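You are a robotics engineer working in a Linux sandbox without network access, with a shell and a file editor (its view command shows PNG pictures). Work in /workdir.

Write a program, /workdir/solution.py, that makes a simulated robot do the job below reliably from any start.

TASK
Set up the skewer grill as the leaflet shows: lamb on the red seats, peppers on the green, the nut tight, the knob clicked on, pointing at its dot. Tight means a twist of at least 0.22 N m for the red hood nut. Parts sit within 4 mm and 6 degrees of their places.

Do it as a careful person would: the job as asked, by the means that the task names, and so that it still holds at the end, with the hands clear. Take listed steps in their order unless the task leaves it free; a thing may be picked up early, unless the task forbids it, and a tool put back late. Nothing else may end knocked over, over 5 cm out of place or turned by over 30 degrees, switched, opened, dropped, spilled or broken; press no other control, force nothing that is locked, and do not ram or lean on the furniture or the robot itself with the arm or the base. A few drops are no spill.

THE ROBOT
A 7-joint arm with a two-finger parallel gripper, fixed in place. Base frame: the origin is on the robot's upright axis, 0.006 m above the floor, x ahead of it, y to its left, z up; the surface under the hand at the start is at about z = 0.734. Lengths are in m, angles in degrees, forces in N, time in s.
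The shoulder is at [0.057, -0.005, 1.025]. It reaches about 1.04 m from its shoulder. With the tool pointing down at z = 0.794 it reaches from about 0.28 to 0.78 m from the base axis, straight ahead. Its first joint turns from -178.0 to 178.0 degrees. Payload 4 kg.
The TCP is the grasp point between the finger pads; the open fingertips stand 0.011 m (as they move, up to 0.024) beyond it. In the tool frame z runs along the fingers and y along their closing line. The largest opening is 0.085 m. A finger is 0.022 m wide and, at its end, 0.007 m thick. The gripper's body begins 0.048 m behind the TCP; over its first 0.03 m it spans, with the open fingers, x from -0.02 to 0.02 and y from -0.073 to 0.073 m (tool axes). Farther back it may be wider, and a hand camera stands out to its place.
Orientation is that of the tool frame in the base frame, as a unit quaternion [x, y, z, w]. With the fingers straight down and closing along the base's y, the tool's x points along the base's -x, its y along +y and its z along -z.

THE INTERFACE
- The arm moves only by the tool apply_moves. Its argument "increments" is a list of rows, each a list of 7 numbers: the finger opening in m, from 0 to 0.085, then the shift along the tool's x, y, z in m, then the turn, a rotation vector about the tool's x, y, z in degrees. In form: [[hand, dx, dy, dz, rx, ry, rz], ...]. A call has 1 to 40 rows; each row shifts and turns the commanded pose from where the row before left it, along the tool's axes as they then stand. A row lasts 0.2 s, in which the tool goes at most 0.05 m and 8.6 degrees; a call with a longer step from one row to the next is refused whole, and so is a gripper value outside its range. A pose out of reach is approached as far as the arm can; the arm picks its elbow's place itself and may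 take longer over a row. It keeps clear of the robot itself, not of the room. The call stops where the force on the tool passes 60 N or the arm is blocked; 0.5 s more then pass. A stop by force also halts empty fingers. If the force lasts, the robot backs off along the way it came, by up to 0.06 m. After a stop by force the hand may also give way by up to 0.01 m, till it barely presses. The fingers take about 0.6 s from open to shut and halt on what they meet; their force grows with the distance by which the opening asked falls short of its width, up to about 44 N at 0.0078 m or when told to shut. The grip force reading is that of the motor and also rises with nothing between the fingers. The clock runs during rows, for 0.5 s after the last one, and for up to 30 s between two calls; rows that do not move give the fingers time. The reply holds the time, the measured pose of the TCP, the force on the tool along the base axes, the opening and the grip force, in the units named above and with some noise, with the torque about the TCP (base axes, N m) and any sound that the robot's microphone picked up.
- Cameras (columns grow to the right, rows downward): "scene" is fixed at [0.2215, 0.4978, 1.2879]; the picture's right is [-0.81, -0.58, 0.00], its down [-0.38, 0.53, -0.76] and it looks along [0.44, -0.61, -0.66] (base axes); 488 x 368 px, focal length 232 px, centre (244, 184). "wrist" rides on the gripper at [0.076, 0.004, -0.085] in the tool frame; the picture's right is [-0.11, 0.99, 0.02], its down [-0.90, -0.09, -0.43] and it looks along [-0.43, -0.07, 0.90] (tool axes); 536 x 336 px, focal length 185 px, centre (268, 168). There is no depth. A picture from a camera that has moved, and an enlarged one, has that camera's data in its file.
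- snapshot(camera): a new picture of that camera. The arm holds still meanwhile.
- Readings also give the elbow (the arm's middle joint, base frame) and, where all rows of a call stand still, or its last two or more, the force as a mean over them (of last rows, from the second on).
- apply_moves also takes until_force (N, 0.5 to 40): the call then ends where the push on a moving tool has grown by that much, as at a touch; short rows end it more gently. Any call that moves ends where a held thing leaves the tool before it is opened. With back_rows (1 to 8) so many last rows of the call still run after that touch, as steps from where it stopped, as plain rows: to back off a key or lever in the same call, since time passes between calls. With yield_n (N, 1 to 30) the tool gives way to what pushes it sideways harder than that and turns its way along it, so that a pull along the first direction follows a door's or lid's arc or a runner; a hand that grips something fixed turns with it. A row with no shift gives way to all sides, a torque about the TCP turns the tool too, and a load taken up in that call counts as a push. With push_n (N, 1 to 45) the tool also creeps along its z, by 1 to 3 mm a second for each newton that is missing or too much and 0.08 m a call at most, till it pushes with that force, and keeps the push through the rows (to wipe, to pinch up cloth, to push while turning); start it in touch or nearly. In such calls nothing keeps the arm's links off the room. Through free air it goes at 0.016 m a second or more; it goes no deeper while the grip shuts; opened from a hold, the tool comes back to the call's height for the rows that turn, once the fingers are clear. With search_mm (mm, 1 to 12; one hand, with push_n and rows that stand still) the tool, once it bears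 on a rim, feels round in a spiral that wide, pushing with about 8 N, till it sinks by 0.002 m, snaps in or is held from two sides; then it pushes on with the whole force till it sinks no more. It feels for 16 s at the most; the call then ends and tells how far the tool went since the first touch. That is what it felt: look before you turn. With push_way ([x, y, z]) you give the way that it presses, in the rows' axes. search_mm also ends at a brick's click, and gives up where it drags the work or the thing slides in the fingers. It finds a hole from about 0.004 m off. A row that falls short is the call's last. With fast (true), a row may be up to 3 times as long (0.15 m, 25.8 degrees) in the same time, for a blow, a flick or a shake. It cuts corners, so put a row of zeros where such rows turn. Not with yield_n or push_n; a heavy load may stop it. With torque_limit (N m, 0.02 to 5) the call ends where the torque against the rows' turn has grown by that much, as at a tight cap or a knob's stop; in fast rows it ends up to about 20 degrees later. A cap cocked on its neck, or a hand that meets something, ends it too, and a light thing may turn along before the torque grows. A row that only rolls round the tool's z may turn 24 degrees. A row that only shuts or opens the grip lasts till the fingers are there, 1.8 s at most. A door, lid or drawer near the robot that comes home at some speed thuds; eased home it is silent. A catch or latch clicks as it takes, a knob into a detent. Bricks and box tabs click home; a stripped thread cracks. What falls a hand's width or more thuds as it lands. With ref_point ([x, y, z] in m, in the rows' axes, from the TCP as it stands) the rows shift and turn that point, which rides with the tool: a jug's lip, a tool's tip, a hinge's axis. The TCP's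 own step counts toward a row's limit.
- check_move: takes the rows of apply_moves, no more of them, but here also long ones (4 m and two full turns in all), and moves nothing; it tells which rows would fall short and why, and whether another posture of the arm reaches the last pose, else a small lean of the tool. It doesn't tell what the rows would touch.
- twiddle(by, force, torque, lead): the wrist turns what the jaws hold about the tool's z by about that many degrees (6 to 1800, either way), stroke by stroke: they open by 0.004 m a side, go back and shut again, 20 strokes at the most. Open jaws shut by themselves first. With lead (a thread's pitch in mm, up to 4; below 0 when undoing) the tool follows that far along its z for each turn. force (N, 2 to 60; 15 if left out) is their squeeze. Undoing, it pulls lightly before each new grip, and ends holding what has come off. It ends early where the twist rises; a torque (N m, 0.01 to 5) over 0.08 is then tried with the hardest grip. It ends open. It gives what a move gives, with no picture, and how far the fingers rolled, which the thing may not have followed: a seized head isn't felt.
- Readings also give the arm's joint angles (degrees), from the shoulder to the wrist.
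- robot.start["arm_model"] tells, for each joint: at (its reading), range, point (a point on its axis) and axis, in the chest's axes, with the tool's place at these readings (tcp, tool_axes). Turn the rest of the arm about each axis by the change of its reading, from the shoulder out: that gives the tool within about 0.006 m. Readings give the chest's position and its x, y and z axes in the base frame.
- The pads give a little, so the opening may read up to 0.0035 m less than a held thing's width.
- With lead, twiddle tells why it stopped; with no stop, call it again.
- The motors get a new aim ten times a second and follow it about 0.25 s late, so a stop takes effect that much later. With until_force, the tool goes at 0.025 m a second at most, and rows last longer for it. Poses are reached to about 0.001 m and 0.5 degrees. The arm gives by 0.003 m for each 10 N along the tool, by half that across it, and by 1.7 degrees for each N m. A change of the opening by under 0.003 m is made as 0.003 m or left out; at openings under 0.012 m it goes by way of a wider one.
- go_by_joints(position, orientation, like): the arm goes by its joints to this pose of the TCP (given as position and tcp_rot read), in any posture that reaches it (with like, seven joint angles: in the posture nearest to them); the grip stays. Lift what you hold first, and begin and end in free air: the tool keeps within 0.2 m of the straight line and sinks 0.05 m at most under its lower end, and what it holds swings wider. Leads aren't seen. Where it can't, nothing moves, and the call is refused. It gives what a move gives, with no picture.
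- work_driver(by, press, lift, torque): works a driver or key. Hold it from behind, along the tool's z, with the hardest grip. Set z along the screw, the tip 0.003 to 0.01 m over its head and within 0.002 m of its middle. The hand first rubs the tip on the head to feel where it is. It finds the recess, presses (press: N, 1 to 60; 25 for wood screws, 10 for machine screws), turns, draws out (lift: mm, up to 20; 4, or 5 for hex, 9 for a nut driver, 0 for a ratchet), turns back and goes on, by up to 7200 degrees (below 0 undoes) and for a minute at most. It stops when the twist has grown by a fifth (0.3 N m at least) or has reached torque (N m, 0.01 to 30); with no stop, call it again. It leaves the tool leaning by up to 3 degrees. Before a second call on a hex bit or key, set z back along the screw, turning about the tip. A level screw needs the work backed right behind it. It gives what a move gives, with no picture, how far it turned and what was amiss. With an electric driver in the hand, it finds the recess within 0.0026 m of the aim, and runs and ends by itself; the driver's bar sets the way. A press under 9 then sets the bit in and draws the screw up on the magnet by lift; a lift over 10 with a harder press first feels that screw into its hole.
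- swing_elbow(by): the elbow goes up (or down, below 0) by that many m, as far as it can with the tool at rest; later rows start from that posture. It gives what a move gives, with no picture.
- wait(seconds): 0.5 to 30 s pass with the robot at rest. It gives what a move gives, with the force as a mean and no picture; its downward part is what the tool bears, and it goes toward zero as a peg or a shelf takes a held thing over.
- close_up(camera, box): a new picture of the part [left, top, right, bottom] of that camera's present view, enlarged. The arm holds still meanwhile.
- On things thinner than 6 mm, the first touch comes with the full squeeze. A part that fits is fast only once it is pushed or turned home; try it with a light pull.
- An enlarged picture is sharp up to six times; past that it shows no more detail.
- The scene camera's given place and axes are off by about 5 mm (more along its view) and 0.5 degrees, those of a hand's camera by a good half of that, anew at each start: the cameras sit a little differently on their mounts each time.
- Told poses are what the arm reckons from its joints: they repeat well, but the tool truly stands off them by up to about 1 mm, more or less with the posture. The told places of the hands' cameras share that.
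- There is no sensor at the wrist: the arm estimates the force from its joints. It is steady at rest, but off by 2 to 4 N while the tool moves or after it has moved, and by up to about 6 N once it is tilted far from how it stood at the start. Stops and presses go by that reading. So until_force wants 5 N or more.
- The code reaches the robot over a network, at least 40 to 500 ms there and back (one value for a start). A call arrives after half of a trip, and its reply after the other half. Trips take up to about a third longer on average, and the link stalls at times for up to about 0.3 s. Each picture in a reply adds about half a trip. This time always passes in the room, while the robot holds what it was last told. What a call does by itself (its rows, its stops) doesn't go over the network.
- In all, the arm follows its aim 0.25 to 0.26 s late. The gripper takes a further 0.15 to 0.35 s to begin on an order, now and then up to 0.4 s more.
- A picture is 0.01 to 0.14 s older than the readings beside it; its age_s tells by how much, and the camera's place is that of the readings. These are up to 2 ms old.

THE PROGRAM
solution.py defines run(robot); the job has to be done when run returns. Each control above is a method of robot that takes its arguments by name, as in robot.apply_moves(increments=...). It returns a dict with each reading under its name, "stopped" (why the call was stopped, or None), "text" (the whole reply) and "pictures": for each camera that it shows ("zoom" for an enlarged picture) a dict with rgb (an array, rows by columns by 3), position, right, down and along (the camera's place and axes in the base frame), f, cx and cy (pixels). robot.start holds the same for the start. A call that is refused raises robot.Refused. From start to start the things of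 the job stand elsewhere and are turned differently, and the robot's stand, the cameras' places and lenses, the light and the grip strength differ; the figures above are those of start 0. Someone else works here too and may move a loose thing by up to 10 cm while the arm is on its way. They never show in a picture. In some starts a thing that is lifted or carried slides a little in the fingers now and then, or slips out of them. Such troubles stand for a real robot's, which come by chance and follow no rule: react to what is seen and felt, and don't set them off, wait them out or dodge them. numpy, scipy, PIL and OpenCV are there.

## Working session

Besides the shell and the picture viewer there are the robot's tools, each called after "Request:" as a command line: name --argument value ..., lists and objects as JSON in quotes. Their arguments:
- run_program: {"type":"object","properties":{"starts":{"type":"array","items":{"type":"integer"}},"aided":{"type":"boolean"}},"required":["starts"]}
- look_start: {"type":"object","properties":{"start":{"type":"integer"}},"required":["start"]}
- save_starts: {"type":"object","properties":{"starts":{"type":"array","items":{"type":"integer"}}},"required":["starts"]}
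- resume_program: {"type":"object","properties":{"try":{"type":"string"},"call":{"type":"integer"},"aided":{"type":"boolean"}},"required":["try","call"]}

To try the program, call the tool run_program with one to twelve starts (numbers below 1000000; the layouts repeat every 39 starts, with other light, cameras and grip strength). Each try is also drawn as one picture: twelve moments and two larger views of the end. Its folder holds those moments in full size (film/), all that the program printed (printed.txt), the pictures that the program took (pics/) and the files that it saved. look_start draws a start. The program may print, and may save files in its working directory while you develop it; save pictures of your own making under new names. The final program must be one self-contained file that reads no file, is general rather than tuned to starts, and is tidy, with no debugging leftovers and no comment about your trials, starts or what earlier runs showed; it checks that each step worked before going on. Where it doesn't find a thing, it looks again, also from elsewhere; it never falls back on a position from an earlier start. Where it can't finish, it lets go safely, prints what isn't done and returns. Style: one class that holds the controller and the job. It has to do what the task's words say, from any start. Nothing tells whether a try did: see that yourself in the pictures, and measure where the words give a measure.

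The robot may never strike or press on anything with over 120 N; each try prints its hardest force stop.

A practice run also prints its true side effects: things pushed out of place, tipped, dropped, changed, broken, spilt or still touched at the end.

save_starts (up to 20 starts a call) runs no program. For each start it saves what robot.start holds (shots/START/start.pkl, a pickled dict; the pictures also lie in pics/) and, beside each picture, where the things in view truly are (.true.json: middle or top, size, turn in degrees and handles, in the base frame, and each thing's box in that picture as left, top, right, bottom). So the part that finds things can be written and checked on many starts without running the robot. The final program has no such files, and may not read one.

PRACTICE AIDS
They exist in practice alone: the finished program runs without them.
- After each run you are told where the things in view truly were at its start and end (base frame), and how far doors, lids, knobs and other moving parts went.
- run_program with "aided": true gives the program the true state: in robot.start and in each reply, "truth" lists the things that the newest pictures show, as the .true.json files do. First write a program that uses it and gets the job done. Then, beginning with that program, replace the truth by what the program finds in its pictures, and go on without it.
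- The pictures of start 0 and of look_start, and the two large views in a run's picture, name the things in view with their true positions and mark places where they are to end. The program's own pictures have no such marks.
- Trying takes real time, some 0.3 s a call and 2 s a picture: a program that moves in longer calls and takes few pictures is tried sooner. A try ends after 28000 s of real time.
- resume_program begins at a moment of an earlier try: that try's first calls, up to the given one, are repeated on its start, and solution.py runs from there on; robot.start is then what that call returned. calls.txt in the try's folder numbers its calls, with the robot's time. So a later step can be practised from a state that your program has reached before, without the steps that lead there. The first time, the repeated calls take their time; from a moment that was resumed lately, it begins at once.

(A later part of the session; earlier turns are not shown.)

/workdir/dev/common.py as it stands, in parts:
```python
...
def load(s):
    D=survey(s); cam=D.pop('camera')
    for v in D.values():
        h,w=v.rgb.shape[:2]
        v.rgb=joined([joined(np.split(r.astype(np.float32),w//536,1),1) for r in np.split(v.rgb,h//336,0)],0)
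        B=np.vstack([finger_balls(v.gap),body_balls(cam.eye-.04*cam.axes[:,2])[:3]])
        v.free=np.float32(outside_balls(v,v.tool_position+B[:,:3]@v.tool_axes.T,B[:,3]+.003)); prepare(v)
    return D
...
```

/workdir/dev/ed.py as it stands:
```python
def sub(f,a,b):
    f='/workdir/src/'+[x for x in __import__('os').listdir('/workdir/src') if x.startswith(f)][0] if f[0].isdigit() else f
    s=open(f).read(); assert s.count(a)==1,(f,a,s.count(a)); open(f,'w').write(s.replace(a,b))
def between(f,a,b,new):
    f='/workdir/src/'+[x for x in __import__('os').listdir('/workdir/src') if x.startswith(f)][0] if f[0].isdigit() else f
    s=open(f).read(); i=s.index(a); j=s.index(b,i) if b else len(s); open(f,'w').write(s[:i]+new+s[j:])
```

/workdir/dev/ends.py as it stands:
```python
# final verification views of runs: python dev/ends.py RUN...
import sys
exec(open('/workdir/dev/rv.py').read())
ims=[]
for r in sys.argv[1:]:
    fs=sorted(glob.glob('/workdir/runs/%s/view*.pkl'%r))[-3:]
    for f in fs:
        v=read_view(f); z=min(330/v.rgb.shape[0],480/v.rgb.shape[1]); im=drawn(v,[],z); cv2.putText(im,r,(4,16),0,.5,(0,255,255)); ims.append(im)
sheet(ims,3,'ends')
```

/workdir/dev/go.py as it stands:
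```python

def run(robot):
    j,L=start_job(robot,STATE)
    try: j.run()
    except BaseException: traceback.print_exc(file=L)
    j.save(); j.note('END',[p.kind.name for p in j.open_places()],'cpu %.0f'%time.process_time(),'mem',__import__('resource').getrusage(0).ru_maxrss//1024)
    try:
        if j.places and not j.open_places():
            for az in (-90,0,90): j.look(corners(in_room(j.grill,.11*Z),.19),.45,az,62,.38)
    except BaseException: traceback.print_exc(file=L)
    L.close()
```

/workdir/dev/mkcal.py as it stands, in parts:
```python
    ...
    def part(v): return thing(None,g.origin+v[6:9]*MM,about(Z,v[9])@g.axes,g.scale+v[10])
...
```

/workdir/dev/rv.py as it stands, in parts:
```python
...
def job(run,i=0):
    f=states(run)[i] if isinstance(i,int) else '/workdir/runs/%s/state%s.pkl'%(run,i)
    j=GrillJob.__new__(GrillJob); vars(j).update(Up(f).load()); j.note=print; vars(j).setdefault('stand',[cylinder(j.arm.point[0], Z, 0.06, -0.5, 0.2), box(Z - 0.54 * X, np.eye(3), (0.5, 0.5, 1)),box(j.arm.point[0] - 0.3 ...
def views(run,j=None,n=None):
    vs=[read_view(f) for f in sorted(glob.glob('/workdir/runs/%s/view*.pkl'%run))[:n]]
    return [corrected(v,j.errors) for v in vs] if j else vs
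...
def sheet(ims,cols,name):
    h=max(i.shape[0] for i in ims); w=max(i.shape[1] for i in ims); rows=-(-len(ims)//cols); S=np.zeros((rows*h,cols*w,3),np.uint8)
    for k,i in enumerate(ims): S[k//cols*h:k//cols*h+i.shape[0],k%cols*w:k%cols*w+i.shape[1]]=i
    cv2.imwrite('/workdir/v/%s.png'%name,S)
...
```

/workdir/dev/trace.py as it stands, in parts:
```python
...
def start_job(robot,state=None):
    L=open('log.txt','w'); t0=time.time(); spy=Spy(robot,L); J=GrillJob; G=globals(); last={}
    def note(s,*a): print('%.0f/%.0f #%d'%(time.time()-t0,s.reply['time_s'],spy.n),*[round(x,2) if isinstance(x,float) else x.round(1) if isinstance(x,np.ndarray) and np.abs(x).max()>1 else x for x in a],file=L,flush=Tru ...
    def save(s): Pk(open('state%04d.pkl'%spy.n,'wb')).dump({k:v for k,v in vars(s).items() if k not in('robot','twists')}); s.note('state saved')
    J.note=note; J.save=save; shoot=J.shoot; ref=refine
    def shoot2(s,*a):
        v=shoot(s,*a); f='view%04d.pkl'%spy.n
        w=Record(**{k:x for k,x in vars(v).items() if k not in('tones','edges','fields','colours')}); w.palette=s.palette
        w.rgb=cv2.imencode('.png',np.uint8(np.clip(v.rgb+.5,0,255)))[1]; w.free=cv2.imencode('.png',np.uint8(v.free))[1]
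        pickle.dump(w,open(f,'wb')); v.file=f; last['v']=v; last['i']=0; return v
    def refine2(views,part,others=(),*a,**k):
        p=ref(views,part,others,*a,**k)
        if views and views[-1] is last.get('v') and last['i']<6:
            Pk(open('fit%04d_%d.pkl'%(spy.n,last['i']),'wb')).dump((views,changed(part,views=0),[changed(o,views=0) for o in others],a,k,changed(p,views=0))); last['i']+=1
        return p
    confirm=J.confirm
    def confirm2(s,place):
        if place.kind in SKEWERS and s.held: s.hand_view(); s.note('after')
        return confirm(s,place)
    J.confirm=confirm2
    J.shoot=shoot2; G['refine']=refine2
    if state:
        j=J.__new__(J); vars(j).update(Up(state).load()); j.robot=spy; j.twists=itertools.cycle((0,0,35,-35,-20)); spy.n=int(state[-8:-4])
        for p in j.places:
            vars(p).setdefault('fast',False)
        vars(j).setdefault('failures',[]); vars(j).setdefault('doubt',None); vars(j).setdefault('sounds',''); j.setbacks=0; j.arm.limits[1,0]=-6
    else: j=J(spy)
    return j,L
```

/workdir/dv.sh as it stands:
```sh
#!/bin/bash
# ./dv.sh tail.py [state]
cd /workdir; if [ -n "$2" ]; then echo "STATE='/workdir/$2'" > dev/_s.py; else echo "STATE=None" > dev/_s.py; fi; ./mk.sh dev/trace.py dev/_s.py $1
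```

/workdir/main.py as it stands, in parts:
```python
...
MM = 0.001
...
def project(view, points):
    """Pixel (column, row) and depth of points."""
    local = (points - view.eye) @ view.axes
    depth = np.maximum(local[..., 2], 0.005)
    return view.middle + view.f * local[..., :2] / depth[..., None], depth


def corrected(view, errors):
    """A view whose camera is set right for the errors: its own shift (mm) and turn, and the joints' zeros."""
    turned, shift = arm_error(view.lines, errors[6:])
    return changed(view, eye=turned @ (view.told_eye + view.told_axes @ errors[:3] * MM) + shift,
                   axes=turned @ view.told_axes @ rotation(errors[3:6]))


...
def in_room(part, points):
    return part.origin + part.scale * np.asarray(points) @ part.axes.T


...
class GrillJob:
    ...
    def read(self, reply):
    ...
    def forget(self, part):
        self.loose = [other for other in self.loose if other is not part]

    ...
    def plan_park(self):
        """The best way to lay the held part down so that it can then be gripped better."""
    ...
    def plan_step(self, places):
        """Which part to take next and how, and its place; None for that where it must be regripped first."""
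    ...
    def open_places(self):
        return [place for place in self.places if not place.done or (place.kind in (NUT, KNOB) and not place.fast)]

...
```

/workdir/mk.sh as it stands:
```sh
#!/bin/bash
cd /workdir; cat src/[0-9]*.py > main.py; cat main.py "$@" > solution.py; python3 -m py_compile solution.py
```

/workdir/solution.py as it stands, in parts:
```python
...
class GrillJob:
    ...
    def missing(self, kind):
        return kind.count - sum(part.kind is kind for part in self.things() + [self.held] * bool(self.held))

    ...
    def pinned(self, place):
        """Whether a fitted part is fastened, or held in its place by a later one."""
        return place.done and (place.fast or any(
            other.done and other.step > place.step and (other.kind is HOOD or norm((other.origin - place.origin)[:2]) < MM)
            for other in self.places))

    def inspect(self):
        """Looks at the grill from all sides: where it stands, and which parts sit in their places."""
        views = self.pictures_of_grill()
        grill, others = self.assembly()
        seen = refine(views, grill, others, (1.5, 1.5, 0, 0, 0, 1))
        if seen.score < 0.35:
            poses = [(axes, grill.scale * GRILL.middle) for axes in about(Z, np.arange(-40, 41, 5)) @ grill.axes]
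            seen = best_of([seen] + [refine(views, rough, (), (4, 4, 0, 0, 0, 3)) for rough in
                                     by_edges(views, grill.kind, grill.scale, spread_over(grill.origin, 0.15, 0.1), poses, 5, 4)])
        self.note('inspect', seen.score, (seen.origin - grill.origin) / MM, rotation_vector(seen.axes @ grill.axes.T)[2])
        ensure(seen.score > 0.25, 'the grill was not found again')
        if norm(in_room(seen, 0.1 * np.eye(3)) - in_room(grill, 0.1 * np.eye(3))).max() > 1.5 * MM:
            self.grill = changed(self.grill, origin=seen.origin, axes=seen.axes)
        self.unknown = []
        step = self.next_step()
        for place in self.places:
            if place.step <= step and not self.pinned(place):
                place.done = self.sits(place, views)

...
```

```bash
cd /workdir && sed -i 's/j.setbacks=0;/j.setbacks=j.regrips=0;/' dev/trace.py && cat > /tmp/a.py <<'E'
exec(open('dev/rv.py').read())
for s in ('0901','0964','1025'):
    j=job('027_start116',s); j.regrips=0
    places=[p for p in j.open_places()]
    plan=j.plan_step(places); print(s,len(j.failures),plan.cost,plan.place is not None,plan.hold.width,plan.hold.axes[:,2])
    if not plan.place:
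        j.forget(plan.part); j.held=plan.hold; t=time.time(); p=j.plan_park(); print('  park',p.cost,p.part.origin,time.time()-t, np.array(j.flats))
E
python /tmp/a.py; ./dv.sh dev/go.py
```

```text
0901 1 -3.117217507519638 True 0.0314556217162942 [-0.53   0.    -0.848]
0964 2 4.398489181919331 False 0.010812869964976131 [ 0.342  0.    -0.94 ]
  park 7.59924405238424 [0.45  0.441 0.755] 1.0246696472167969 [[ 0.5   -0.137  0.755]
 [ 0.45   0.441  0.755]
 [ 0.357  0.394  0.755]
 [ 0.364  0.487  0.756]
 [ 0.436  0.507  0.756]
 [ 0.295  0.55   0.756]
 [ 0.404  0.595  0.756]]
1025 3 4.408588150675634 False 0.010812869964976131 [ 0.342  0.    -0.94 ]
  park 7.597244052384241 [0.45  0.441 0.755] 1.03169846534729 [[ 0.5   -0.137  0.755]
 [ 0.45   0.441  0.755]
 [ 0.357  0.394  0.755]
 [ 0.364  0.487  0.756]
 [ 0.436  0.507  0.756]
 [ 0.295  0.55   0.756]
 [ 0.404  0.595  0.756]]
```

Request:
run_program --starts '[155,41,43,46,49,52]'

```text
start 155: the program ran to its end; ended at 1390 s after 941 calls; force stops 0; side effects: none; picture: runs/028_start155/film.png
truly, at the start (base frame, m): skewer grill middle [0.47, 0.253, 0.858], turned -88.0 degrees; drip cup middle [0.296, 0.549, 0.771], turned -18.0 degrees; drip cup middle [0.364, 0.486, 0.771], turned 24.0 degrees; drip cup middle [0.358, 0.393, 0.771], turned 28.0 degrees; drip cup middle [0.405, 0.594, 0.771], turned 156.0 degrees; drip cup middle [0.437, 0.505, 0.771], turned 12.0 degrees; drip cup middle [0.45, 0.44, 0.771], turned 117.0 degrees; lamb skewer middle [0.68, 0.128, 0.761], turned -168.0 degrees; pepper skewer middle [0.644, 0.001, 0.829], turned -65.0 degrees; lamb skewer middle [0.607, 0.083, 0.829], turned -47.0 degrees; pepper skewer middle [0.743, -0.052, 0.762], turned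 -172.0 degrees; lamb skewer middle [0.548, 0.015, 0.77], turned -145.0 degrees; pepper skewer middle [0.719, -0.091, 0.77], turned 12.0 degrees; heater guard middle [0.485, 0.597, 0.819], turned -125.0 degrees; grill hood middle [0.498, -0.138, 0.77], turned -75.0 degrees; red hood nut middle [0.623, 0.533, 0.756], turned -63.0 degrees
truly, at the end (base frame, m): skewer grill middle [0.47, 0.253, 0.858], turned -88.0 degrees; drip cup middle [0.441, 0.283, 0.8], turned 118.0 degrees; drip cup middle [0.494, 0.316, 0.8], turned 80.0 degrees; drip cup middle [0.551, 0.225, 0.8], turned 6.0 degrees; drip cup middle [0.442, 0.221, 0.8], turned 131.0 degrees; drip cup middle [0.497, 0.19, 0.8], turned -36.0 degrees; drip cup middle [0.55, 0.287, 0.8], turned 103.0 degrees; lamb skewer middle [0.438, 0.286, 0.862], turned -7.0 degrees; pepper skewer middle [0.551, 0.22, 0.862], turned 128.0 degrees; lamb skewer middle [0.549, 0.291, 0.862], turned -16.0 degrees; pepper skewer middle [0.44, 0.217, 0.862], turned 10.0 degrees; lamb skewer middle [0.5, 0.187, 0.862], turned -158.0 degrees; pepper skewer middle [0.492, 0.32, 0.862], turned -88.0 degrees; heater guard middle [0.495, 0.253, 0.849], turned -124.0 degrees; grill hood middle [0.496, 0.253, 0.945], turned 7.0 degrees; red hood nut middle [0.495, 0.254, 0.971], turned -103.0 degrees
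Mishap: the knob was not gripped.
The grill is set up.

start 41: the program ran to its end; ended at 1757 s after 995 calls; force stops 0; side effects: none; picture: runs/028_start41/film.png
truly, at the start (base frame, m): skewer grill middle [0.51, 0.054, 0.857], turned -106.0 degrees; drip cup middle [0.443, 0.442, 0.774], turned -111.0 degrees; drip cup middle [0.39, 0.333, 0.763], turned 115.0 degrees; drip cup middle [0.432, 0.254, 0.774], turned -145.0 degrees; drip cup middle [0.544, 0.409, 0.774], turned -113.0 degrees; drip cup middle [0.507, 0.304, 0.774], turned 58.0 degrees; drip cup middle [0.518, 0.213, 0.774], turned -40.0 degrees; lamb skewer middle [0.563, -0.097, 0.829], turned -87.0 degrees; pepper skewer middle [0.569, -0.226, 0.829], turned -87.0 degrees; lamb skewer middle [0.512, -0.168, 0.773], turned -12.0 degrees; pepper skewer middle [0.511, -0.259, 0.774], turned -22.0 degrees; lamb skewer middle [0.567, -0.183, 0.829], turned -87.0 degrees; pepper skewer middle [0.533, -0.359, 0.769], turned 105.0 degrees; heater guard middle [0.698, 0.365, 0.821], turned -32.0 degrees; grill hood middle [0.357, -0.204, 0.772], turned -66.0 degrees; red hood nut middle [0.622, 0.277, 0.77], turned 103.0 degrees
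truly, at the end (base frame, m): skewer grill middle [0.51, 0.054, 0.857], turned -106.0 degrees; drip cup middle [0.476, 0.033, 0.801], turned -28.0 degrees; drip cup middle [0.577, 0.003, 0.801], turned 88.0 degrees; drip cup middle [0.593, 0.061, 0.801], turned -144.0 degrees; drip cup middle [0.493, 0.09, 0.801], turned -170.0 degrees; drip cup middle [0.518, -0.011, 0.801], turned -150.0 degrees; lamb skewer middle [0.59, 0.059, 0.862], turned -61.0 degrees; pepper skewer middle [0.577, 0.0, 0.862], turned -67.0 degrees; lamb skewer middle [0.492, 0.094, 0.862], turned -30.0 degrees; pepper skewer middle [0.471, 0.031, 0.862], turned 65.0 degrees; lamb skewer middle [0.521, -0.008, 0.862], turned -69.0 degrees; pepper skewer middle [0.551, 0.108, 0.862], turned -85.0 degrees; heater guard middle [0.535, 0.047, 0.848], turned -42.0 degrees; grill hood middle [0.535, 0.047, 0.941], turned -1.0 degrees; red hood nut middle [0.534, 0.047, 0.966], turned 33.0 degrees; orange timer knob middle [0.418, 0.081, 0.79], turned -107.0 degrees
Mishap: the cup slipped out of the fingers.
Mishap: the pepper skewer slipped out of the fingers.
The grill is set up.

start 43: the program ran to its end; ended at 1789 s after 979 calls; force stops 0; side effects: none; picture: runs/028_start43/film.png
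truly, at the start (base frame, m): skewer grill middle [0.557, 0.019, 0.857], turned -119.0 degrees; drip cup middle [0.482, 0.349, 0.774], turned 159.0 degrees; drip cup middle [0.478, 0.221, 0.774], turned 64.0 degrees; drip cup middle [0.569, 0.312, 0.774], turned -168.0 degrees; drip cup middle [0.663, 0.387, 0.763], turned -86.0 degrees; drip cup middle [0.585, 0.259, 0.774], turned -130.0 degrees; drip cup middle [0.558, 0.164, 0.774], turned -99.0 degrees; lamb skewer middle [0.597, -0.168, 0.829], turned -114.0 degrees; pepper skewer middle [0.563, -0.246, 0.829], turned -114.0 degrees; lamb skewer middle [0.662, -0.236, 0.764], turned -5.0 degrees; pepper skewer middle [0.527, -0.324, 0.829], turned -114.0 degrees; lamb skewer middle [0.546, -0.285, 0.829], turned -114.0 degrees; pepper skewer middle [0.628, -0.364, 0.765], turned 121.0 degrees; heater guard middle [0.798, 0.313, 0.81], turned -133.0 degrees; grill hood middle [0.385, -0.163, 0.772], turned 47.0 degrees; red hood nut middle [0.631, 0.233, 0.77], turned 129.0 degrees
truly, at the end (base frame, m): skewer grill middle [0.557, 0.017, 0.857], turned -120.0 degrees; drip cup middle [0.639, 0.006, 0.801], turned 112.0 degrees; drip cup middle [0.548, 0.058, 0.801], turned 148.0 degrees; drip cup middle [0.549, -0.048, 0.801], turned -118.0 degrees; drip cup middle [0.61, 0.059, 0.801], turned -177.0 degrees; drip cup middle [0.61, -0.047, 0.801], turned -118.0 degrees; drip cup middle [0.519, 0.004, 0.801], turned -4.0 degrees; lamb skewer middle [0.643, 0.009, 0.862], turned -82.0 degrees; pepper skewer middle [0.612, 0.062, 0.862], turned -74.0 degrees; lamb skewer middle [0.545, -0.049, 0.862], turned 118.0 degrees; pepper skewer middle [0.522, 0.002, 0.862], turned -77.0 degrees; lamb skewer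 middle [0.55, 0.062, 0.862], turned 103.0 degrees; pepper skewer middle [0.613, -0.045, 0.862], turned 57.0 degrees; heater guard middle [0.58, 0.005, 0.849], turned 167.0 degrees; grill hood middle [0.579, 0.005, 0.942], turned 30.0 degrees; red hood nut middle [0.579, 0.005, 0.967], turned -87.0 degrees
Mishap: the cup is not where it was.
Mishap: the cup is not where it was.
Mishap: the knob is not where it was.
The grill is set up.

start 46: the program ran to its end; ended at 1278 s after 864 calls; force stops 0; side effects: none; picture: runs/028_start46/film.png
truly, at the start (base frame, m): skewer grill middle [0.451, 0.196, 0.852], turned -101.0 degrees; drip cup middle [0.327, 0.531, 0.769], turned 8.0 degrees; drip cup middle [0.362, 0.432, 0.769], turned 88.0 degrees; drip cup middle [0.348, 0.368, 0.769], turned -55.0 degrees; drip cup middle [0.471, 0.562, 0.769], turned -47.0 degrees; drip cup middle [0.438, 0.442, 0.769], turned -80.0 degrees; drip cup middle [0.468, 0.368, 0.769], turned -53.0 degrees; lamb skewer middle [0.548, -0.131, 0.825], turned -119.0 degrees; pepper skewer middle [0.563, -0.003, 0.825], turned -96.0 degrees; lamb skewer middle [0.558, -0.045, 0.825], turned -96.0 degrees; pepper skewer middle [0.614, -0.186, 0.761], turned 5.0 degrees; lamb skewer middle [0.553, -0.087, 0.825], turned -96.0 degrees; pepper skewer middle [0.489, -0.253, 0.764], turned 100.0 degrees; heater guard middle [0.562, 0.543, 0.816], turned 32.0 degrees; grill hood middle [0.329, -0.062, 0.768], turned 171.0 degrees; red hood nut middle [0.507, 0.44, 0.765], turned -55.0 degrees
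truly, at the end (base frame, m): skewer grill middle [0.452, 0.196, 0.852], turned -101.0 degrees; drip cup middle [0.465, 0.133, 0.797], turned 41.0 degrees; drip cup middle [0.521, 0.153, 0.797], turned 93.0 degrees; drip cup middle [0.487, 0.251, 0.797], turned -54.0 degrees; drip cup middle [0.42, 0.171, 0.797], turned -37.0 degrees; drip cup middle [0.431, 0.231, 0.797], turned 1.0 degrees; drip cup middle [0.532, 0.212, 0.797], turned -31.0 degrees; lamb skewer middle [0.536, 0.211, 0.856], turned -85.0 degrees; pepper skewer middle [0.484, 0.253, 0.856], turned 130.0 degrees; lamb skewer middle [0.431, 0.235, 0.856], turned -74.0 degrees; pepper skewer middle [0.417, 0.174, 0.856], turned -75.0 degrees; lamb skewer middle [0.462, 0.13, 0.856], turned 120.0 degrees; pepper skewer middle [0.523, 0.148, 0.856], turned 97.0 degrees; heater guard middle [0.476, 0.191, 0.843], turned 47.0 degrees; grill hood middle [0.476, 0.191, 0.935], turned -107.0 degrees; red hood nut middle [0.476, 0.191, 0.96], turned -22.0 degrees
The grill is set up.

start 49: the program ran to its end; ended at 1502 s after 945 calls; force stops 0; side effects: none; picture: runs/028_start49/film.png
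truly, at the start (base frame, m): skewer grill middle [0.501, 0.336, 0.837], turned -53.0 degrees; drip cup middle [0.32, 0.667, 0.755], turned -74.0 degrees; drip cup middle [0.337, 0.544, 0.755], turned -30.0 degrees; drip cup middle [0.339, 0.461, 0.755], turned -75.0 degrees; drip cup middle [0.38, 0.679, 0.755], turned -142.0 degrees; drip cup middle [0.438, 0.572, 0.755], turned 44.0 degrees; drip cup middle [0.431, 0.496, 0.755], turned 52.0 degrees; lamb skewer middle [0.632, 0.111, 0.81], turned -80.0 degrees; pepper skewer middle [0.601, 0.233, 0.81], turned -49.0 degrees; lamb skewer middle [0.611, 0.192, 0.81], turned -76.0 degrees; pepper skewer middle [0.642, 0.07, 0.81], turned -76.0 degrees; lamb skewer middle [0.621, 0.151, 0.81], turned -76.0 degrees; pepper skewer middle [0.711, -0.008, 0.747], turned 127.0 degrees; heater guard middle [0.508, 0.674, 0.801], turned -175.0 degrees; grill hood middle [0.516, 0.072, 0.754], turned -76.0 degrees; red hood nut middle [0.487, 0.544, 0.751], turned -69.0 degrees
truly, at the end (base frame, m): skewer grill middle [0.501, 0.336, 0.837], turned -53.0 degrees; drip cup middle [0.497, 0.295, 0.783], turned -143.0 degrees; drip cup middle [0.543, 0.405, 0.783], turned -122.0 degrees; drip cup middle [0.579, 0.356, 0.783], turned -109.0 degrees; drip cup middle [0.462, 0.344, 0.783], turned -168.0 degrees; drip cup middle [0.556, 0.303, 0.783], turned 99.0 degrees; lamb skewer middle [0.54, 0.407, 0.842], turned 167.0 degrees; lamb skewer middle [0.465, 0.342, 0.842], turned -73.0 degrees; pepper skewer middle [0.583, 0.357, 0.842], turned -87.0 degrees; lamb skewer middle [0.559, 0.301, 0.842], turned -73.0 degrees; pepper skewer middle [0.5, 0.291, 0.842], turned 107.0 degrees; heater guard middle [0.52, 0.351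, 0.829], turned 109.0 degrees; grill hood middle [0.521, 0.35, 0.92], turned -13.0 degrees; red hood nut middle [0.52, 0.35, 0.944], turned -146.0 degrees; orange timer knob middle [0.426, 0.28, 0.772], turned -53.0 degrees; skewer board middle [0.513, 0.101, 0.749], turned -76.0 degrees
Mishap: the lamb skewer is not where it was.
The grill is set up.

start 52: the program ran to its end; ended at 1393 s after 921 calls; force stops 0; side effects: none; picture: runs/028_start52/film.png
truly, at the start (base frame, m): skewer grill middle [0.56, 0.064, 0.86], turned -81.0 degrees; drip cup middle [0.435, 0.464, 0.769], turned -39.0 degrees; drip cup middle [0.459, 0.352, 0.769], turned -142.0 degrees; drip cup middle [0.468, 0.253, 0.769], turned -112.0 degrees; drip cup middle [0.535, 0.449, 0.769], turned 122.0 degrees; drip cup middle [0.532, 0.332, 0.769], turned 4.0 degrees; drip cup middle [0.538, 0.261, 0.769], turned 24.0 degrees; lamb skewer middle [0.624, -0.074, 0.83], turned -89.0 degrees; pepper skewer middle [0.694, -0.232, 0.761], turned -43.0 degrees; lamb skewer middle [0.626, -0.122, 0.83], turned -120.0 degrees; pepper skewer middle [0.628, -0.257, 0.83], turned -97.0 degrees; lamb skewer middle [0.68, -0.151, 0.76], turned 163.0 degrees; pepper skewer middle [0.707, -0.335, 0.76], turned 126.0 degrees; heater guard middle [0.745, 0.334, 0.81], turned 77.0 degrees; grill hood middle [0.432, -0.174, 0.769], turned 21.0 degrees; red hood nut middle [0.674, 0.28, 0.765], turned -72.0 degrees
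truly, at the end (base frame, m): skewer grill middle [0.56, 0.064, 0.86], turned -81.0 degrees; drip cup middle [0.526, 0.092, 0.8], turned -115.0 degrees; drip cup middle [0.596, 0.005, 0.8], turned 167.0 degrees; drip cup middle [0.536, 0.027, 0.8], turned -101.0 degrees; drip cup middle [0.647, 0.046, 0.8], turned -22.0 degrees; drip cup middle [0.637, 0.108, 0.8], turned 152.0 degrees; lamb skewer middle [0.598, 0.002, 0.865], turned -76.0 degrees; lamb skewer middle [0.634, 0.111, 0.865], turned 112.0 degrees; pepper skewer middle [0.646, 0.043, 0.865], turned -96.0 degrees; lamb skewer middle [0.526, 0.087, 0.865], turned 137.0 degrees; pepper skewer middle [0.539, 0.023, 0.865], turned 164.0 degrees; heater guard middle [0.586, 0.068, 0.85], turned 65.0 degrees; grill hood middle [0.587, 0.068, 0.95], turned 84.0 degrees; red hood nut middle [0.586, 0.068, 0.977], turned 13.0 degrees; orange timer knob middle [0.458, 0.047, 0.788], turned -81.0 degrees; skewer board middle [0.497, -0.194, 0.763], turned -89.0 degrees
The grill is set up.
```

```bash
cd /workdir && ./lg 028_start155 028_start41 028_start43 028_start46 028_start49 028_start52 | cut -c1-200 | grep -v "parts $" | head -130; python dev/ends.py 028_start155 028_start41 028_start43 028_start46 028_start49 028_start52
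```

```text
== 028_start155 1803/1363 refused 3
#89 16 parts lea:0.49/31 boa:0.48/0
  ok: cup@89 cup@118 cup@148 cup@172 cup@197 cup@222 gua@251 lam@284 pep@321 lam@362
#377 hold 0.45 [-0.7 1.1 0.3] [-0. -0. 0.]
  ok: pep@403
#407 pregrasp 0.49 0.34 [0.4 0.6 -1.7]
  ok: lam@440 pep@477 hoo@537 nut@575
call 722 {'row 10: the torque grew by the amount asked'} F [0.1, -0.8, 0.3]
call 726 {'row 3: the torque grew by the amount asked'} F [2.0, 0.8, 0.7]
  ok: kno@731
#745 MISHAP the knob was not gripped
  ok: kno*@795 +k kno@836
#856 hold 0.8 [0.773 -0.135 -0.404] [0.5 3.5 0.5]
#860 height 9.23
call 861 {'row 6: sank', 'went': [-0.0001, 0.0003, -0.0074]} F [0.4, 0.0, 0.7]
#862 searched 0.49
#878 pointer 0.77 [-0.053 0.292 0.005] 0.21
#918 END [] cpu 144 mem 729
== 028_start41 2104/1720 refused 2
  ok: cup@88 cup@115 cup@143 cup@171 cup@198
call 214 go_by_joints {'stopped': 'the held thing left the tool'} F [6.8, -4.6, 0.1]
#214 MISHAP the cup slipped out of the fingers
  ok: +c cup@263 cup@289 gua@318 lam@350 pep@386 lam@422 pep*@459 +p pep@504 pep*@546
call 561 {'row 1: the held thing left the tool'} F [1.6, 1.1, 0.0]
#561 MISHAP the pepper slipped out of the fingers
call 562 go_by_joints {'heard': 'thud'} F [1.4, -0.4, 1.3]
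  ok: +p lam@610 pep@646 hoo@711 nut@749
call 880 {'row 12: the torque grew by the amount asked'} F [-0.3, -1.7, 0.5]
call 884 {'row 2: the torque grew by the amount asked'} F [1.5, -1.8, -0.4]
  ok: kno@889
#912 height 7.85
call 913 {'row 6: sank', 'went': [0.0001, -0.0001, -0.0069]} F [1.2, -0.7, 0.1]
#914 searched 0.8
#931 pointer 0.76 [-0.8 0.3 1.3] -0.56
#972 END [] cpu 171 mem 730
== 028_start43 2077/1749 refused 1
  ok: cup@88
#93 pregrasp 0.52 0.01 [-0.017 -0.008 0.063]
#93 MISHAP the cup is not where it was
  ok: +c cup@141 cup@167 cup@194 cup@222 cup@246 cup@273
#281 MISHAP the cup is not where it was
  ok: cup@330 gua@354 pep@384 lam@422 pep@458 pep@500 lam@537 lam@573 hoo@635 nut@672
call 808 {'row 12: the torque grew by the amount asked'} F [-1.8, -0.2, -0.2]
call 812 {'row 3: the torque grew by the amount asked'} F [-2.5, -0.1, -0.8]
  ok: kno@817
#823 MISHAP the knob is not where it was
  ok: kno@872
#893 height 9.07
call 894 {'row 6: sank', 'went': [-0.001, -0.0006, -0.0076]} F [-1.8, -0.3, 1.2]
#895 searched 1.38
#912 pointer 0.78 [-0.649 -0.585 0.403] 1.54
#955 END [] cpu 154 mem 728
== 028_start46 1801/1252 refused 1
#88 16 parts boa:0.45/0 cup:0.49/1
  ok: cup@88 cup@114 cup@139 cup@165 cup@194 cup@220 gua@250 lam@282 pep@320 lam@356 lam@394 pep@430
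#448 hold 0.61 [-3.1 -0.3 6.2] [-0. -0. 0.]
  ok: pep@466 hoo@531 nut@568
call 711 {'row 12: the torque grew by the amount asked'} F [0.0, 0.2, -0.2]
call 715 {'row 3: the torque grew by the amount asked'} F [-0.7, 0.2, -0.4]
  ok: kno*@720 +k kno@764
#787 height 8.68
call 788 {'row 6: sank', 'went': [-0.0013, -0.0004, -0.0075]} F [-0.5, 0.4, 1.3]
#789 searched 1.96
#804 pointer 0.8 [-0.346 0.142 0.481] 1.11
#844 END [] cpu 213 mem 709
== 028_start49 1920/1472 refused 2
  ok: cup@88 cup@116 cup@144 cup@172 cup@200 cup@226 gua@254 pep@289 lam@327
#353 hold 0.65 [-3.1 -0. 5.1] [-0. -0. 0.]
  ok: pep@367 lam@407
#413 pregrasp 0.57 0.12 [0.107 0.365 -0.139]
#413 MISHAP the lamb is not where it was
#437 sits pepper 0.29 [-0.362 0.299 -0.306] 3.54
  ok: lam@461 lam@499 pep@539 hoo@603 nut@640
call 788 {'row 11: the torque grew by the amount asked'} F [-0.6, -3.0, -0.5]
call 792 {'row 3: the torque grew by the amount asked'} F [-2.4, -2.3, 0.7]
  ok: kno*@797 +k kno@845
#859 hold 0.67 [-1.4 0.6 0.3] [-0.4 -4.4 0.8]
#864 hold 0.81 [1.3 -0. -0.2] [0.1 5.1 -0.6]
#885 pointer 0.74 [-0.248 -0.119 0.525] -0.43
#924 END [] cpu 153 mem 727
== 028_start52 1776/1361 refused 7
#89 16 parts lea:0.48/31
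  ok: cup@89 cup@117 cup@147 cup@174 cup@200 cup@228 gua@257 pep@289 lam@327 lam@367 lam@407 pep*@445
#459 hold 0.45 [-1.9 -0.1 1.3] [0. 0. 0.]
  ok: +p pep@490 pep*@533 +p pep@581 hoo@643 nut@678
call 804 {'row 6: the torque grew by the amount asked'} F [-0.1, -0.1, 1.4]
call 808 {'row 5: the torque grew by the amount asked'} F [-1.6, -0.9, -0.6]
  ok: kno@813
#834 height 8.72
call 835 {'row 6: sank', 'went': [-0.0013, -0.0011, -0.0091]} F [-1.4, -0.9, -0.6]
#836 searched 0.23
#852 pointer 0.66 [-0.286 -0.466 -0.024] -2.43
#893 END [] cpu 144 mem 733
```

View /workdir/v/ends.png

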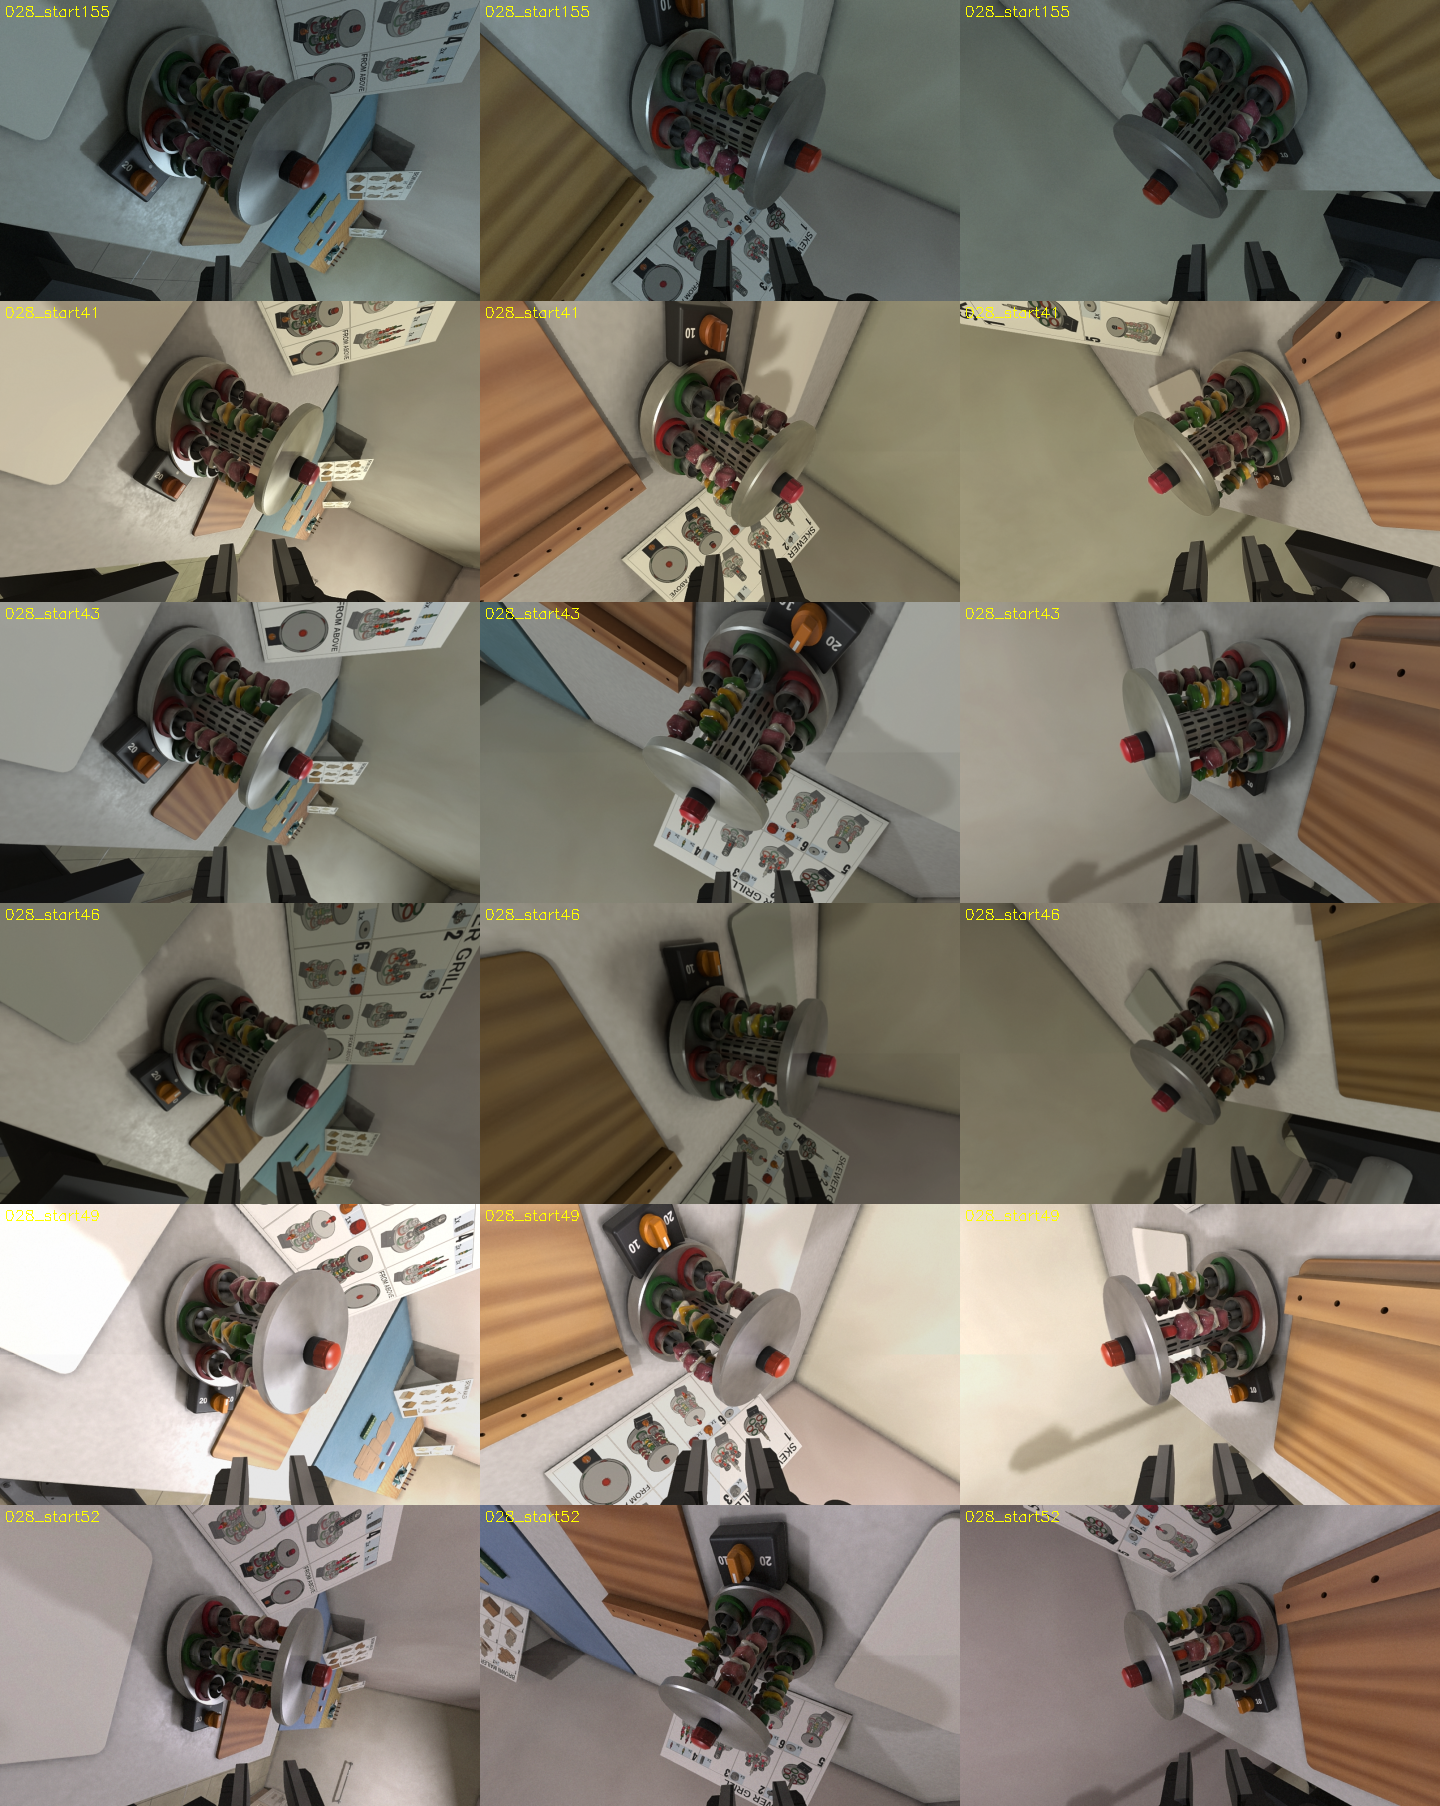

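```bash
cd /workdir && ./lg -a 405 610 028_start49 | cut -c1-160 | grep -E "sits|found|PLAN|inspect|MISH"; cat lg
```

```text
#407 sits pepper 0.64 [0.612 -0.262 -0.362] 1.23
#407 PLAN lamb [0.612 0.19 0.742] -11.02 [0. 0.064 0.044] [-0.743 0. -0.669]
#413 MISHAP the lamb is not where it was
#437 inspect 0.58 [0.29 -0.223 -0.] 0.07
#437 sits cup 0.69 [0.331 -0.836 0.55] 0.05
#437 sits cup 0.69 [1. -0.7 0.5] 0.26
#437 sits cup 0.71 [0.291 -0.931 0.289] 0.16
#437 sits guard 0.73 [-0.085 0.451 0.369] 0.1
#437 sits pepper 0.29 [-0.362 0.299 -0.306] 3.54
#437 sits lamb 0.2 [0.324 -0.112 0.744] 2.1
#437 sits pepper 0.67 [0.055 0.622 0.77] 2.25
#437 sits lamb 0.6 [-0.1 0.8 1.3] 3.35
#437 sits pepper 0.64 [-0.254 0.064 0.912] 2.99
#437 sits lamb 0.16 [-0.282 -0.188 0.223] 4.14
#461 PLAN lamb [0.622 0.15 0.742] -11.74 [0. 0.064 0.044] [-0.743 0. -0.669]
#499 sits lamb 0.69 [-0.514 0.188 0.293] 2.09
#499 PLAN lamb [0.611 0.189 0.742] -10.92 [0.055 -0.032 0.044] [-0.743 0. -0.669]
#578 sits pepper 0.7 [-0.997 0.458 -0.099] 2.33
#603 inspect 0.58 [0.071 0.316 -0.] 0.14
#603 sits guard 0.73 [-0.019 0.532 0.441] 0.05
#603 sits pepper 0.65 [-0. -0.2 1.1] 3.77
#603 sits lamb 0.68 [-0.8 0.3 1.1] 3.15
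#603 sits pepper 0.7 [-0.5 0.7 1.4] 2.95
#603 sits lamb 0.69 [-0.4 -0.8 1.1] 4.02
#603 sits pepper 0.68 [-0.15 -0.27 0.635] 3.6
#603 sits lamb 0.7 [-0. 0.8 1.4] 3.52
#603 sits hood 0.1 [0.6 -0.1 1.3] 0.19
#603 PLAN hood [0.518 0.072 0.74] -12.12 [0. 0. 0.19] [-0. 0. -1.]
#!/usr/bin/env python3
# compact log: ./lg RUN... (anomalies only) or ./lg -a FROM TO RUN
import sys,re
a=sys.argv[1:]; rng=None
if a[0]=='-a': rng=int(a[1]),int(a[2]); a=a[3:]
for r in a:
    out=[]; n=0; last=''; seq=''; ref=0
    def flush():
        global seq
        if seq: out.append('  ok:'+seq); seq=''
    for l in open('/workdir/runs/%s/log.txt'%r):
        m=re.match(r'(\d+/\d+) #(\d+) (.*)',l)
        if m: last=m[1]; n=int(m[2]); l='#%d %s'%(n,m[3])
        l=re.sub(r' +',' ',l.strip()).replace('[ ','[').replace(' ]',']').replace('array','').replace(' skewer','')
        if re.match(r'[~^ ]*$|Traceback',l) or 'state saved' in l: continue
        if rng:
            if rng[0]<=n<=rng[1]: out.append(l[:210])
            continue
        w=l.split(); v=[float(x) for x in re.findall(r'-?\d+\.\d*(?:e-?\d+)?',l)]; k=w[1] if len(w)>1 else ''
        if w[0]=='REFUSED': ref+=1; continue
        l=re.sub(r"(, )?'stops so far': '[^']*'(, )?",'',l); l=l.replace('; the commanded pose is now the measured one','').replace('it sank and bears again, or is held from two sides','sank').replace('the tool went since the first touch','went').replace('apply_moves ','').replace("'stopped': 'stopped in ","'")
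        if '{}' in l or "{'stopped': 'touch'}" in l: continue
        if k=='found' and v[3]>.48: seq+=' +'+w[2][0]; continue
        if w[0]=='call' and ("{'stopped': 'touch'}" in l or ('twiddle' in l and ('stopped' not in l or 'torque asked' in l)) or "'snap'" in l): continue
        if k=='PLAN': seq+=' %s%s@%d'%(w[2][:3],'*'*('None' in l),n); continue
        if k=='pregrasp' and v[1]>.38 and max(map(abs,v[2:]))<2.5: continue
        if k=='hold' and v[0]>.45 and max(map(abs,v[1:4]))<4.5 and max(map(abs,v[4:]))<3: continue
        if k=='point' and v[0]>.5 and max(map(abs,v[1:]))<14: continue
        if k=='grill' and v[0]>.35 and max(map(abs,v[1:]))<1.8: continue
        if k=='height' and abs(v[0])<3.2: continue
        if k=='sits' and ((v[0]>.45 and sum(x*x for x in v[1:4])<8 and v[4]<4.8) or v[0]<.27): continue
        if k=='inspect' and v[0]>.42 and max(map(abs,v[1:]))<1.5: continue
        if k=='after': continue
        if k=='rolled': seq+=' r%.0f'%v[0]; continue
        if k.startswith('gri:'): l='#%d %d parts '%(n,len(w)-5)+' '.join(x for x in w[1:-1] if float(x[4:8])<.5)
        flush(); out.append(l[:190])
    flush(); print('==',r,last,'refused',ref)
    if len(out)>45: out=out[:30]+['...']+out[-14:]
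    print('\n'.join(out))
```

```bash
cd /workdir && cat > dev/leaf.py <<'E'
exec(open('dev/rv.py').read())
ims=[]
for run in sys.argv[2:]:
    j=job(run,1); L=j.fixed[0]
    px=float(sys.argv[1])
    ys,zs=np.meshgrid(np.arange(215,-215,-px),np.arange(303,0,-px)); P=in_room(L,np.stack([0*ys,ys,zs],-1).reshape(-1,3)*MM)
    best=None
    for f in sorted(glob.glob('runs/%s/view*.pkl'%run))[:18]:
        v=pickle.load(open(f,'rb')); rgb=cv2.imdecode(v.rgb,1); v=corrected(v,j.errors)
        u,d=project(v,P[::97]); inside=((u>0)&(u<rgb.shape[1::-1])).all(1)&(d>0)
        area=cv2.contourArea(cv2.convexHull(np.float32(u[inside]))) if inside.sum()>5 else 0
        s=area*inside.mean()**6
        if best is None or s>best[0]: best=s,v,rgb
    _,v,rgb=best; u=np.float32(project(v,P)[0]).reshape(*ys.shape,2)
    im=cv2.remap(rgb,u[...,0],u[...,1],cv2.INTER_CUBIC); im=np.uint8(np.clip(im*(235/np.percentile(im,90,axis=(0,1))),0,255))[...,::-1].copy()
    cv2.putText(im,run,(300,14),0,.5,(0,0,255)); ims.append(im)
sheet(ims,3 if px>.7 else 2,'leaf')
E
python dev/leaf.py 0.6 028_start155 028_start41 028_start43 028_start46 028_start49 028_start52
```

```text
(no output)
```

View /workdir/v/leaf.png

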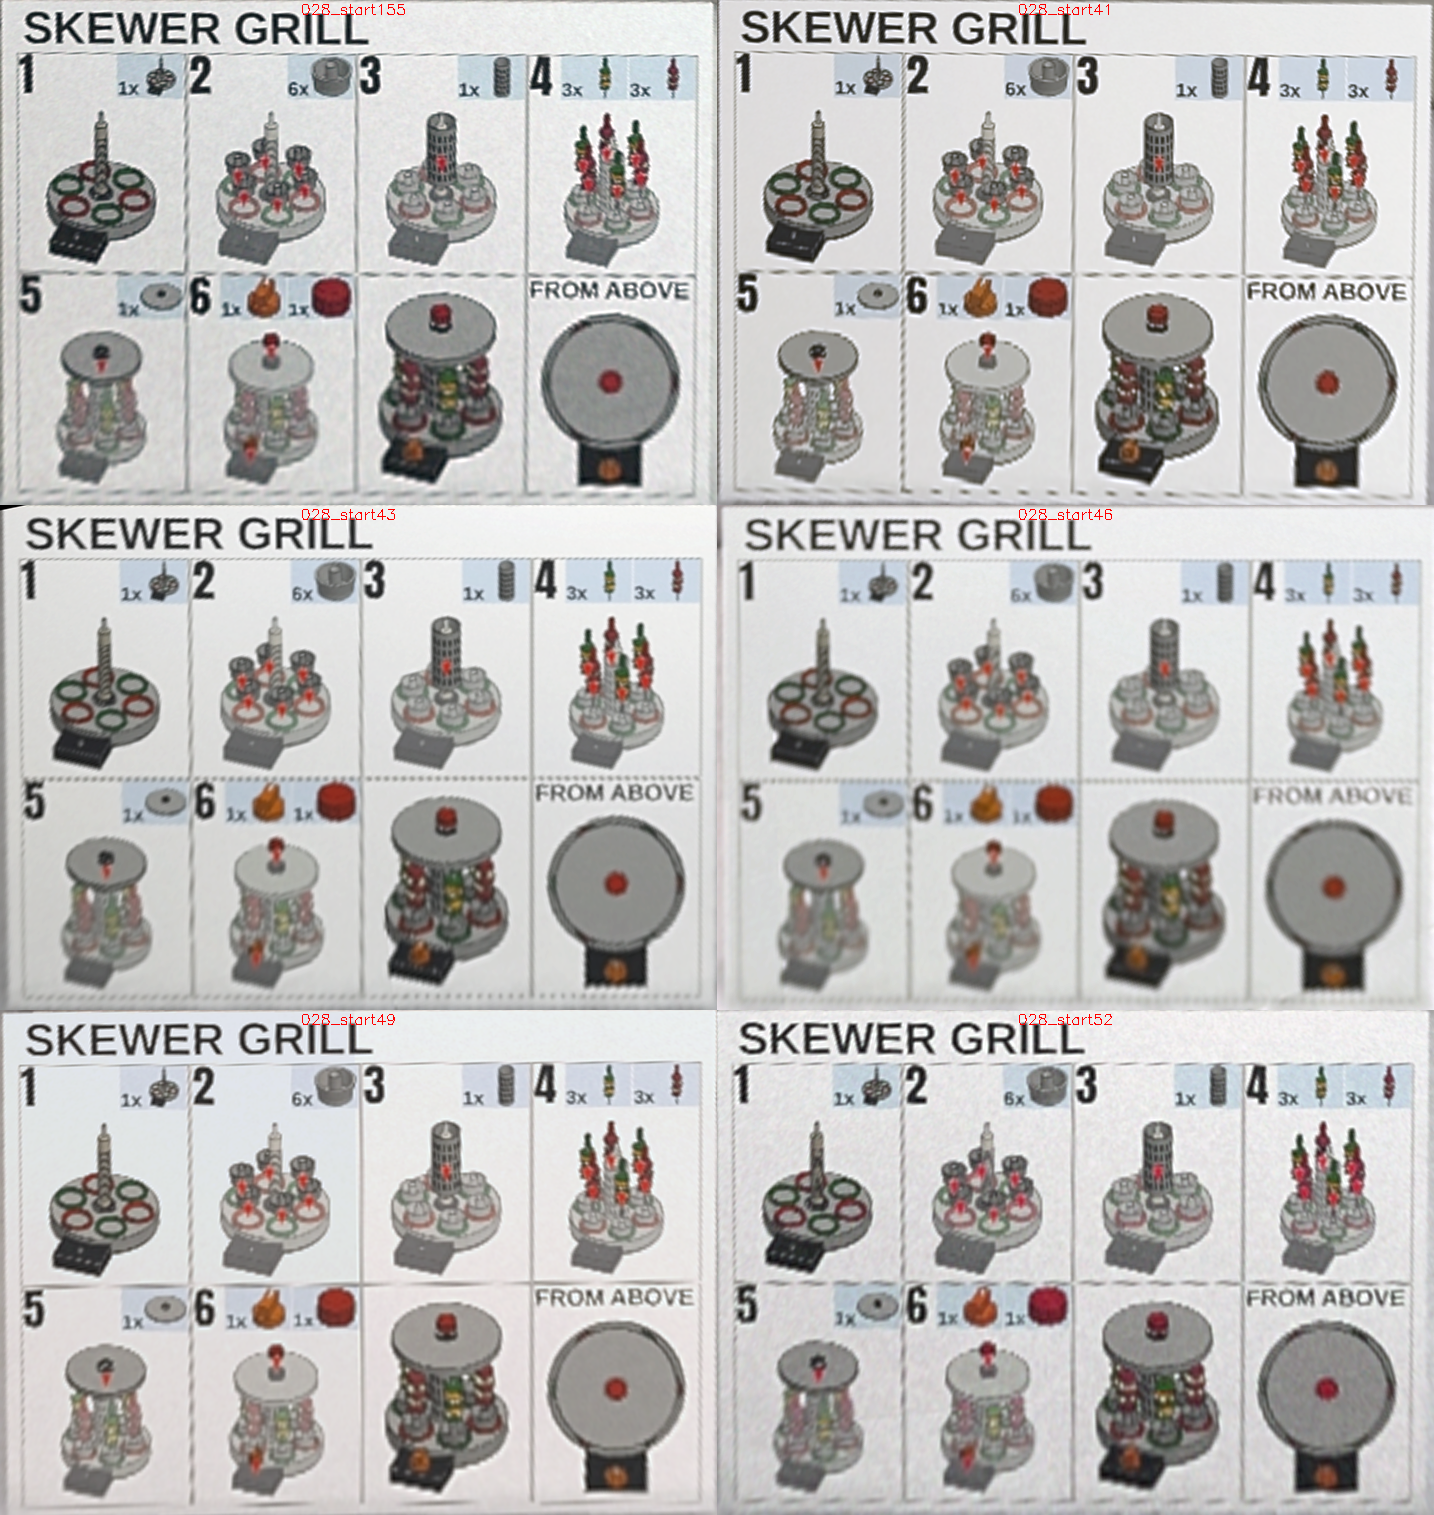

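```bash
cd /workdir && cat > /tmp/e.py <<'E'
exec(open('dev/ed.py').read())
sub('60','''            if place.step <= step and not self.pinned(place):
''','''            if place.step <= step and not self.pinned(place) and (place.done or self.missing(place.kind) > 0):
''')
E
python /tmp/e.py && ./dv.sh dev/go.py && python -c "import ast;ast.parse(open('/workdir/solution.py').read())"
```

```text
(no output)
```

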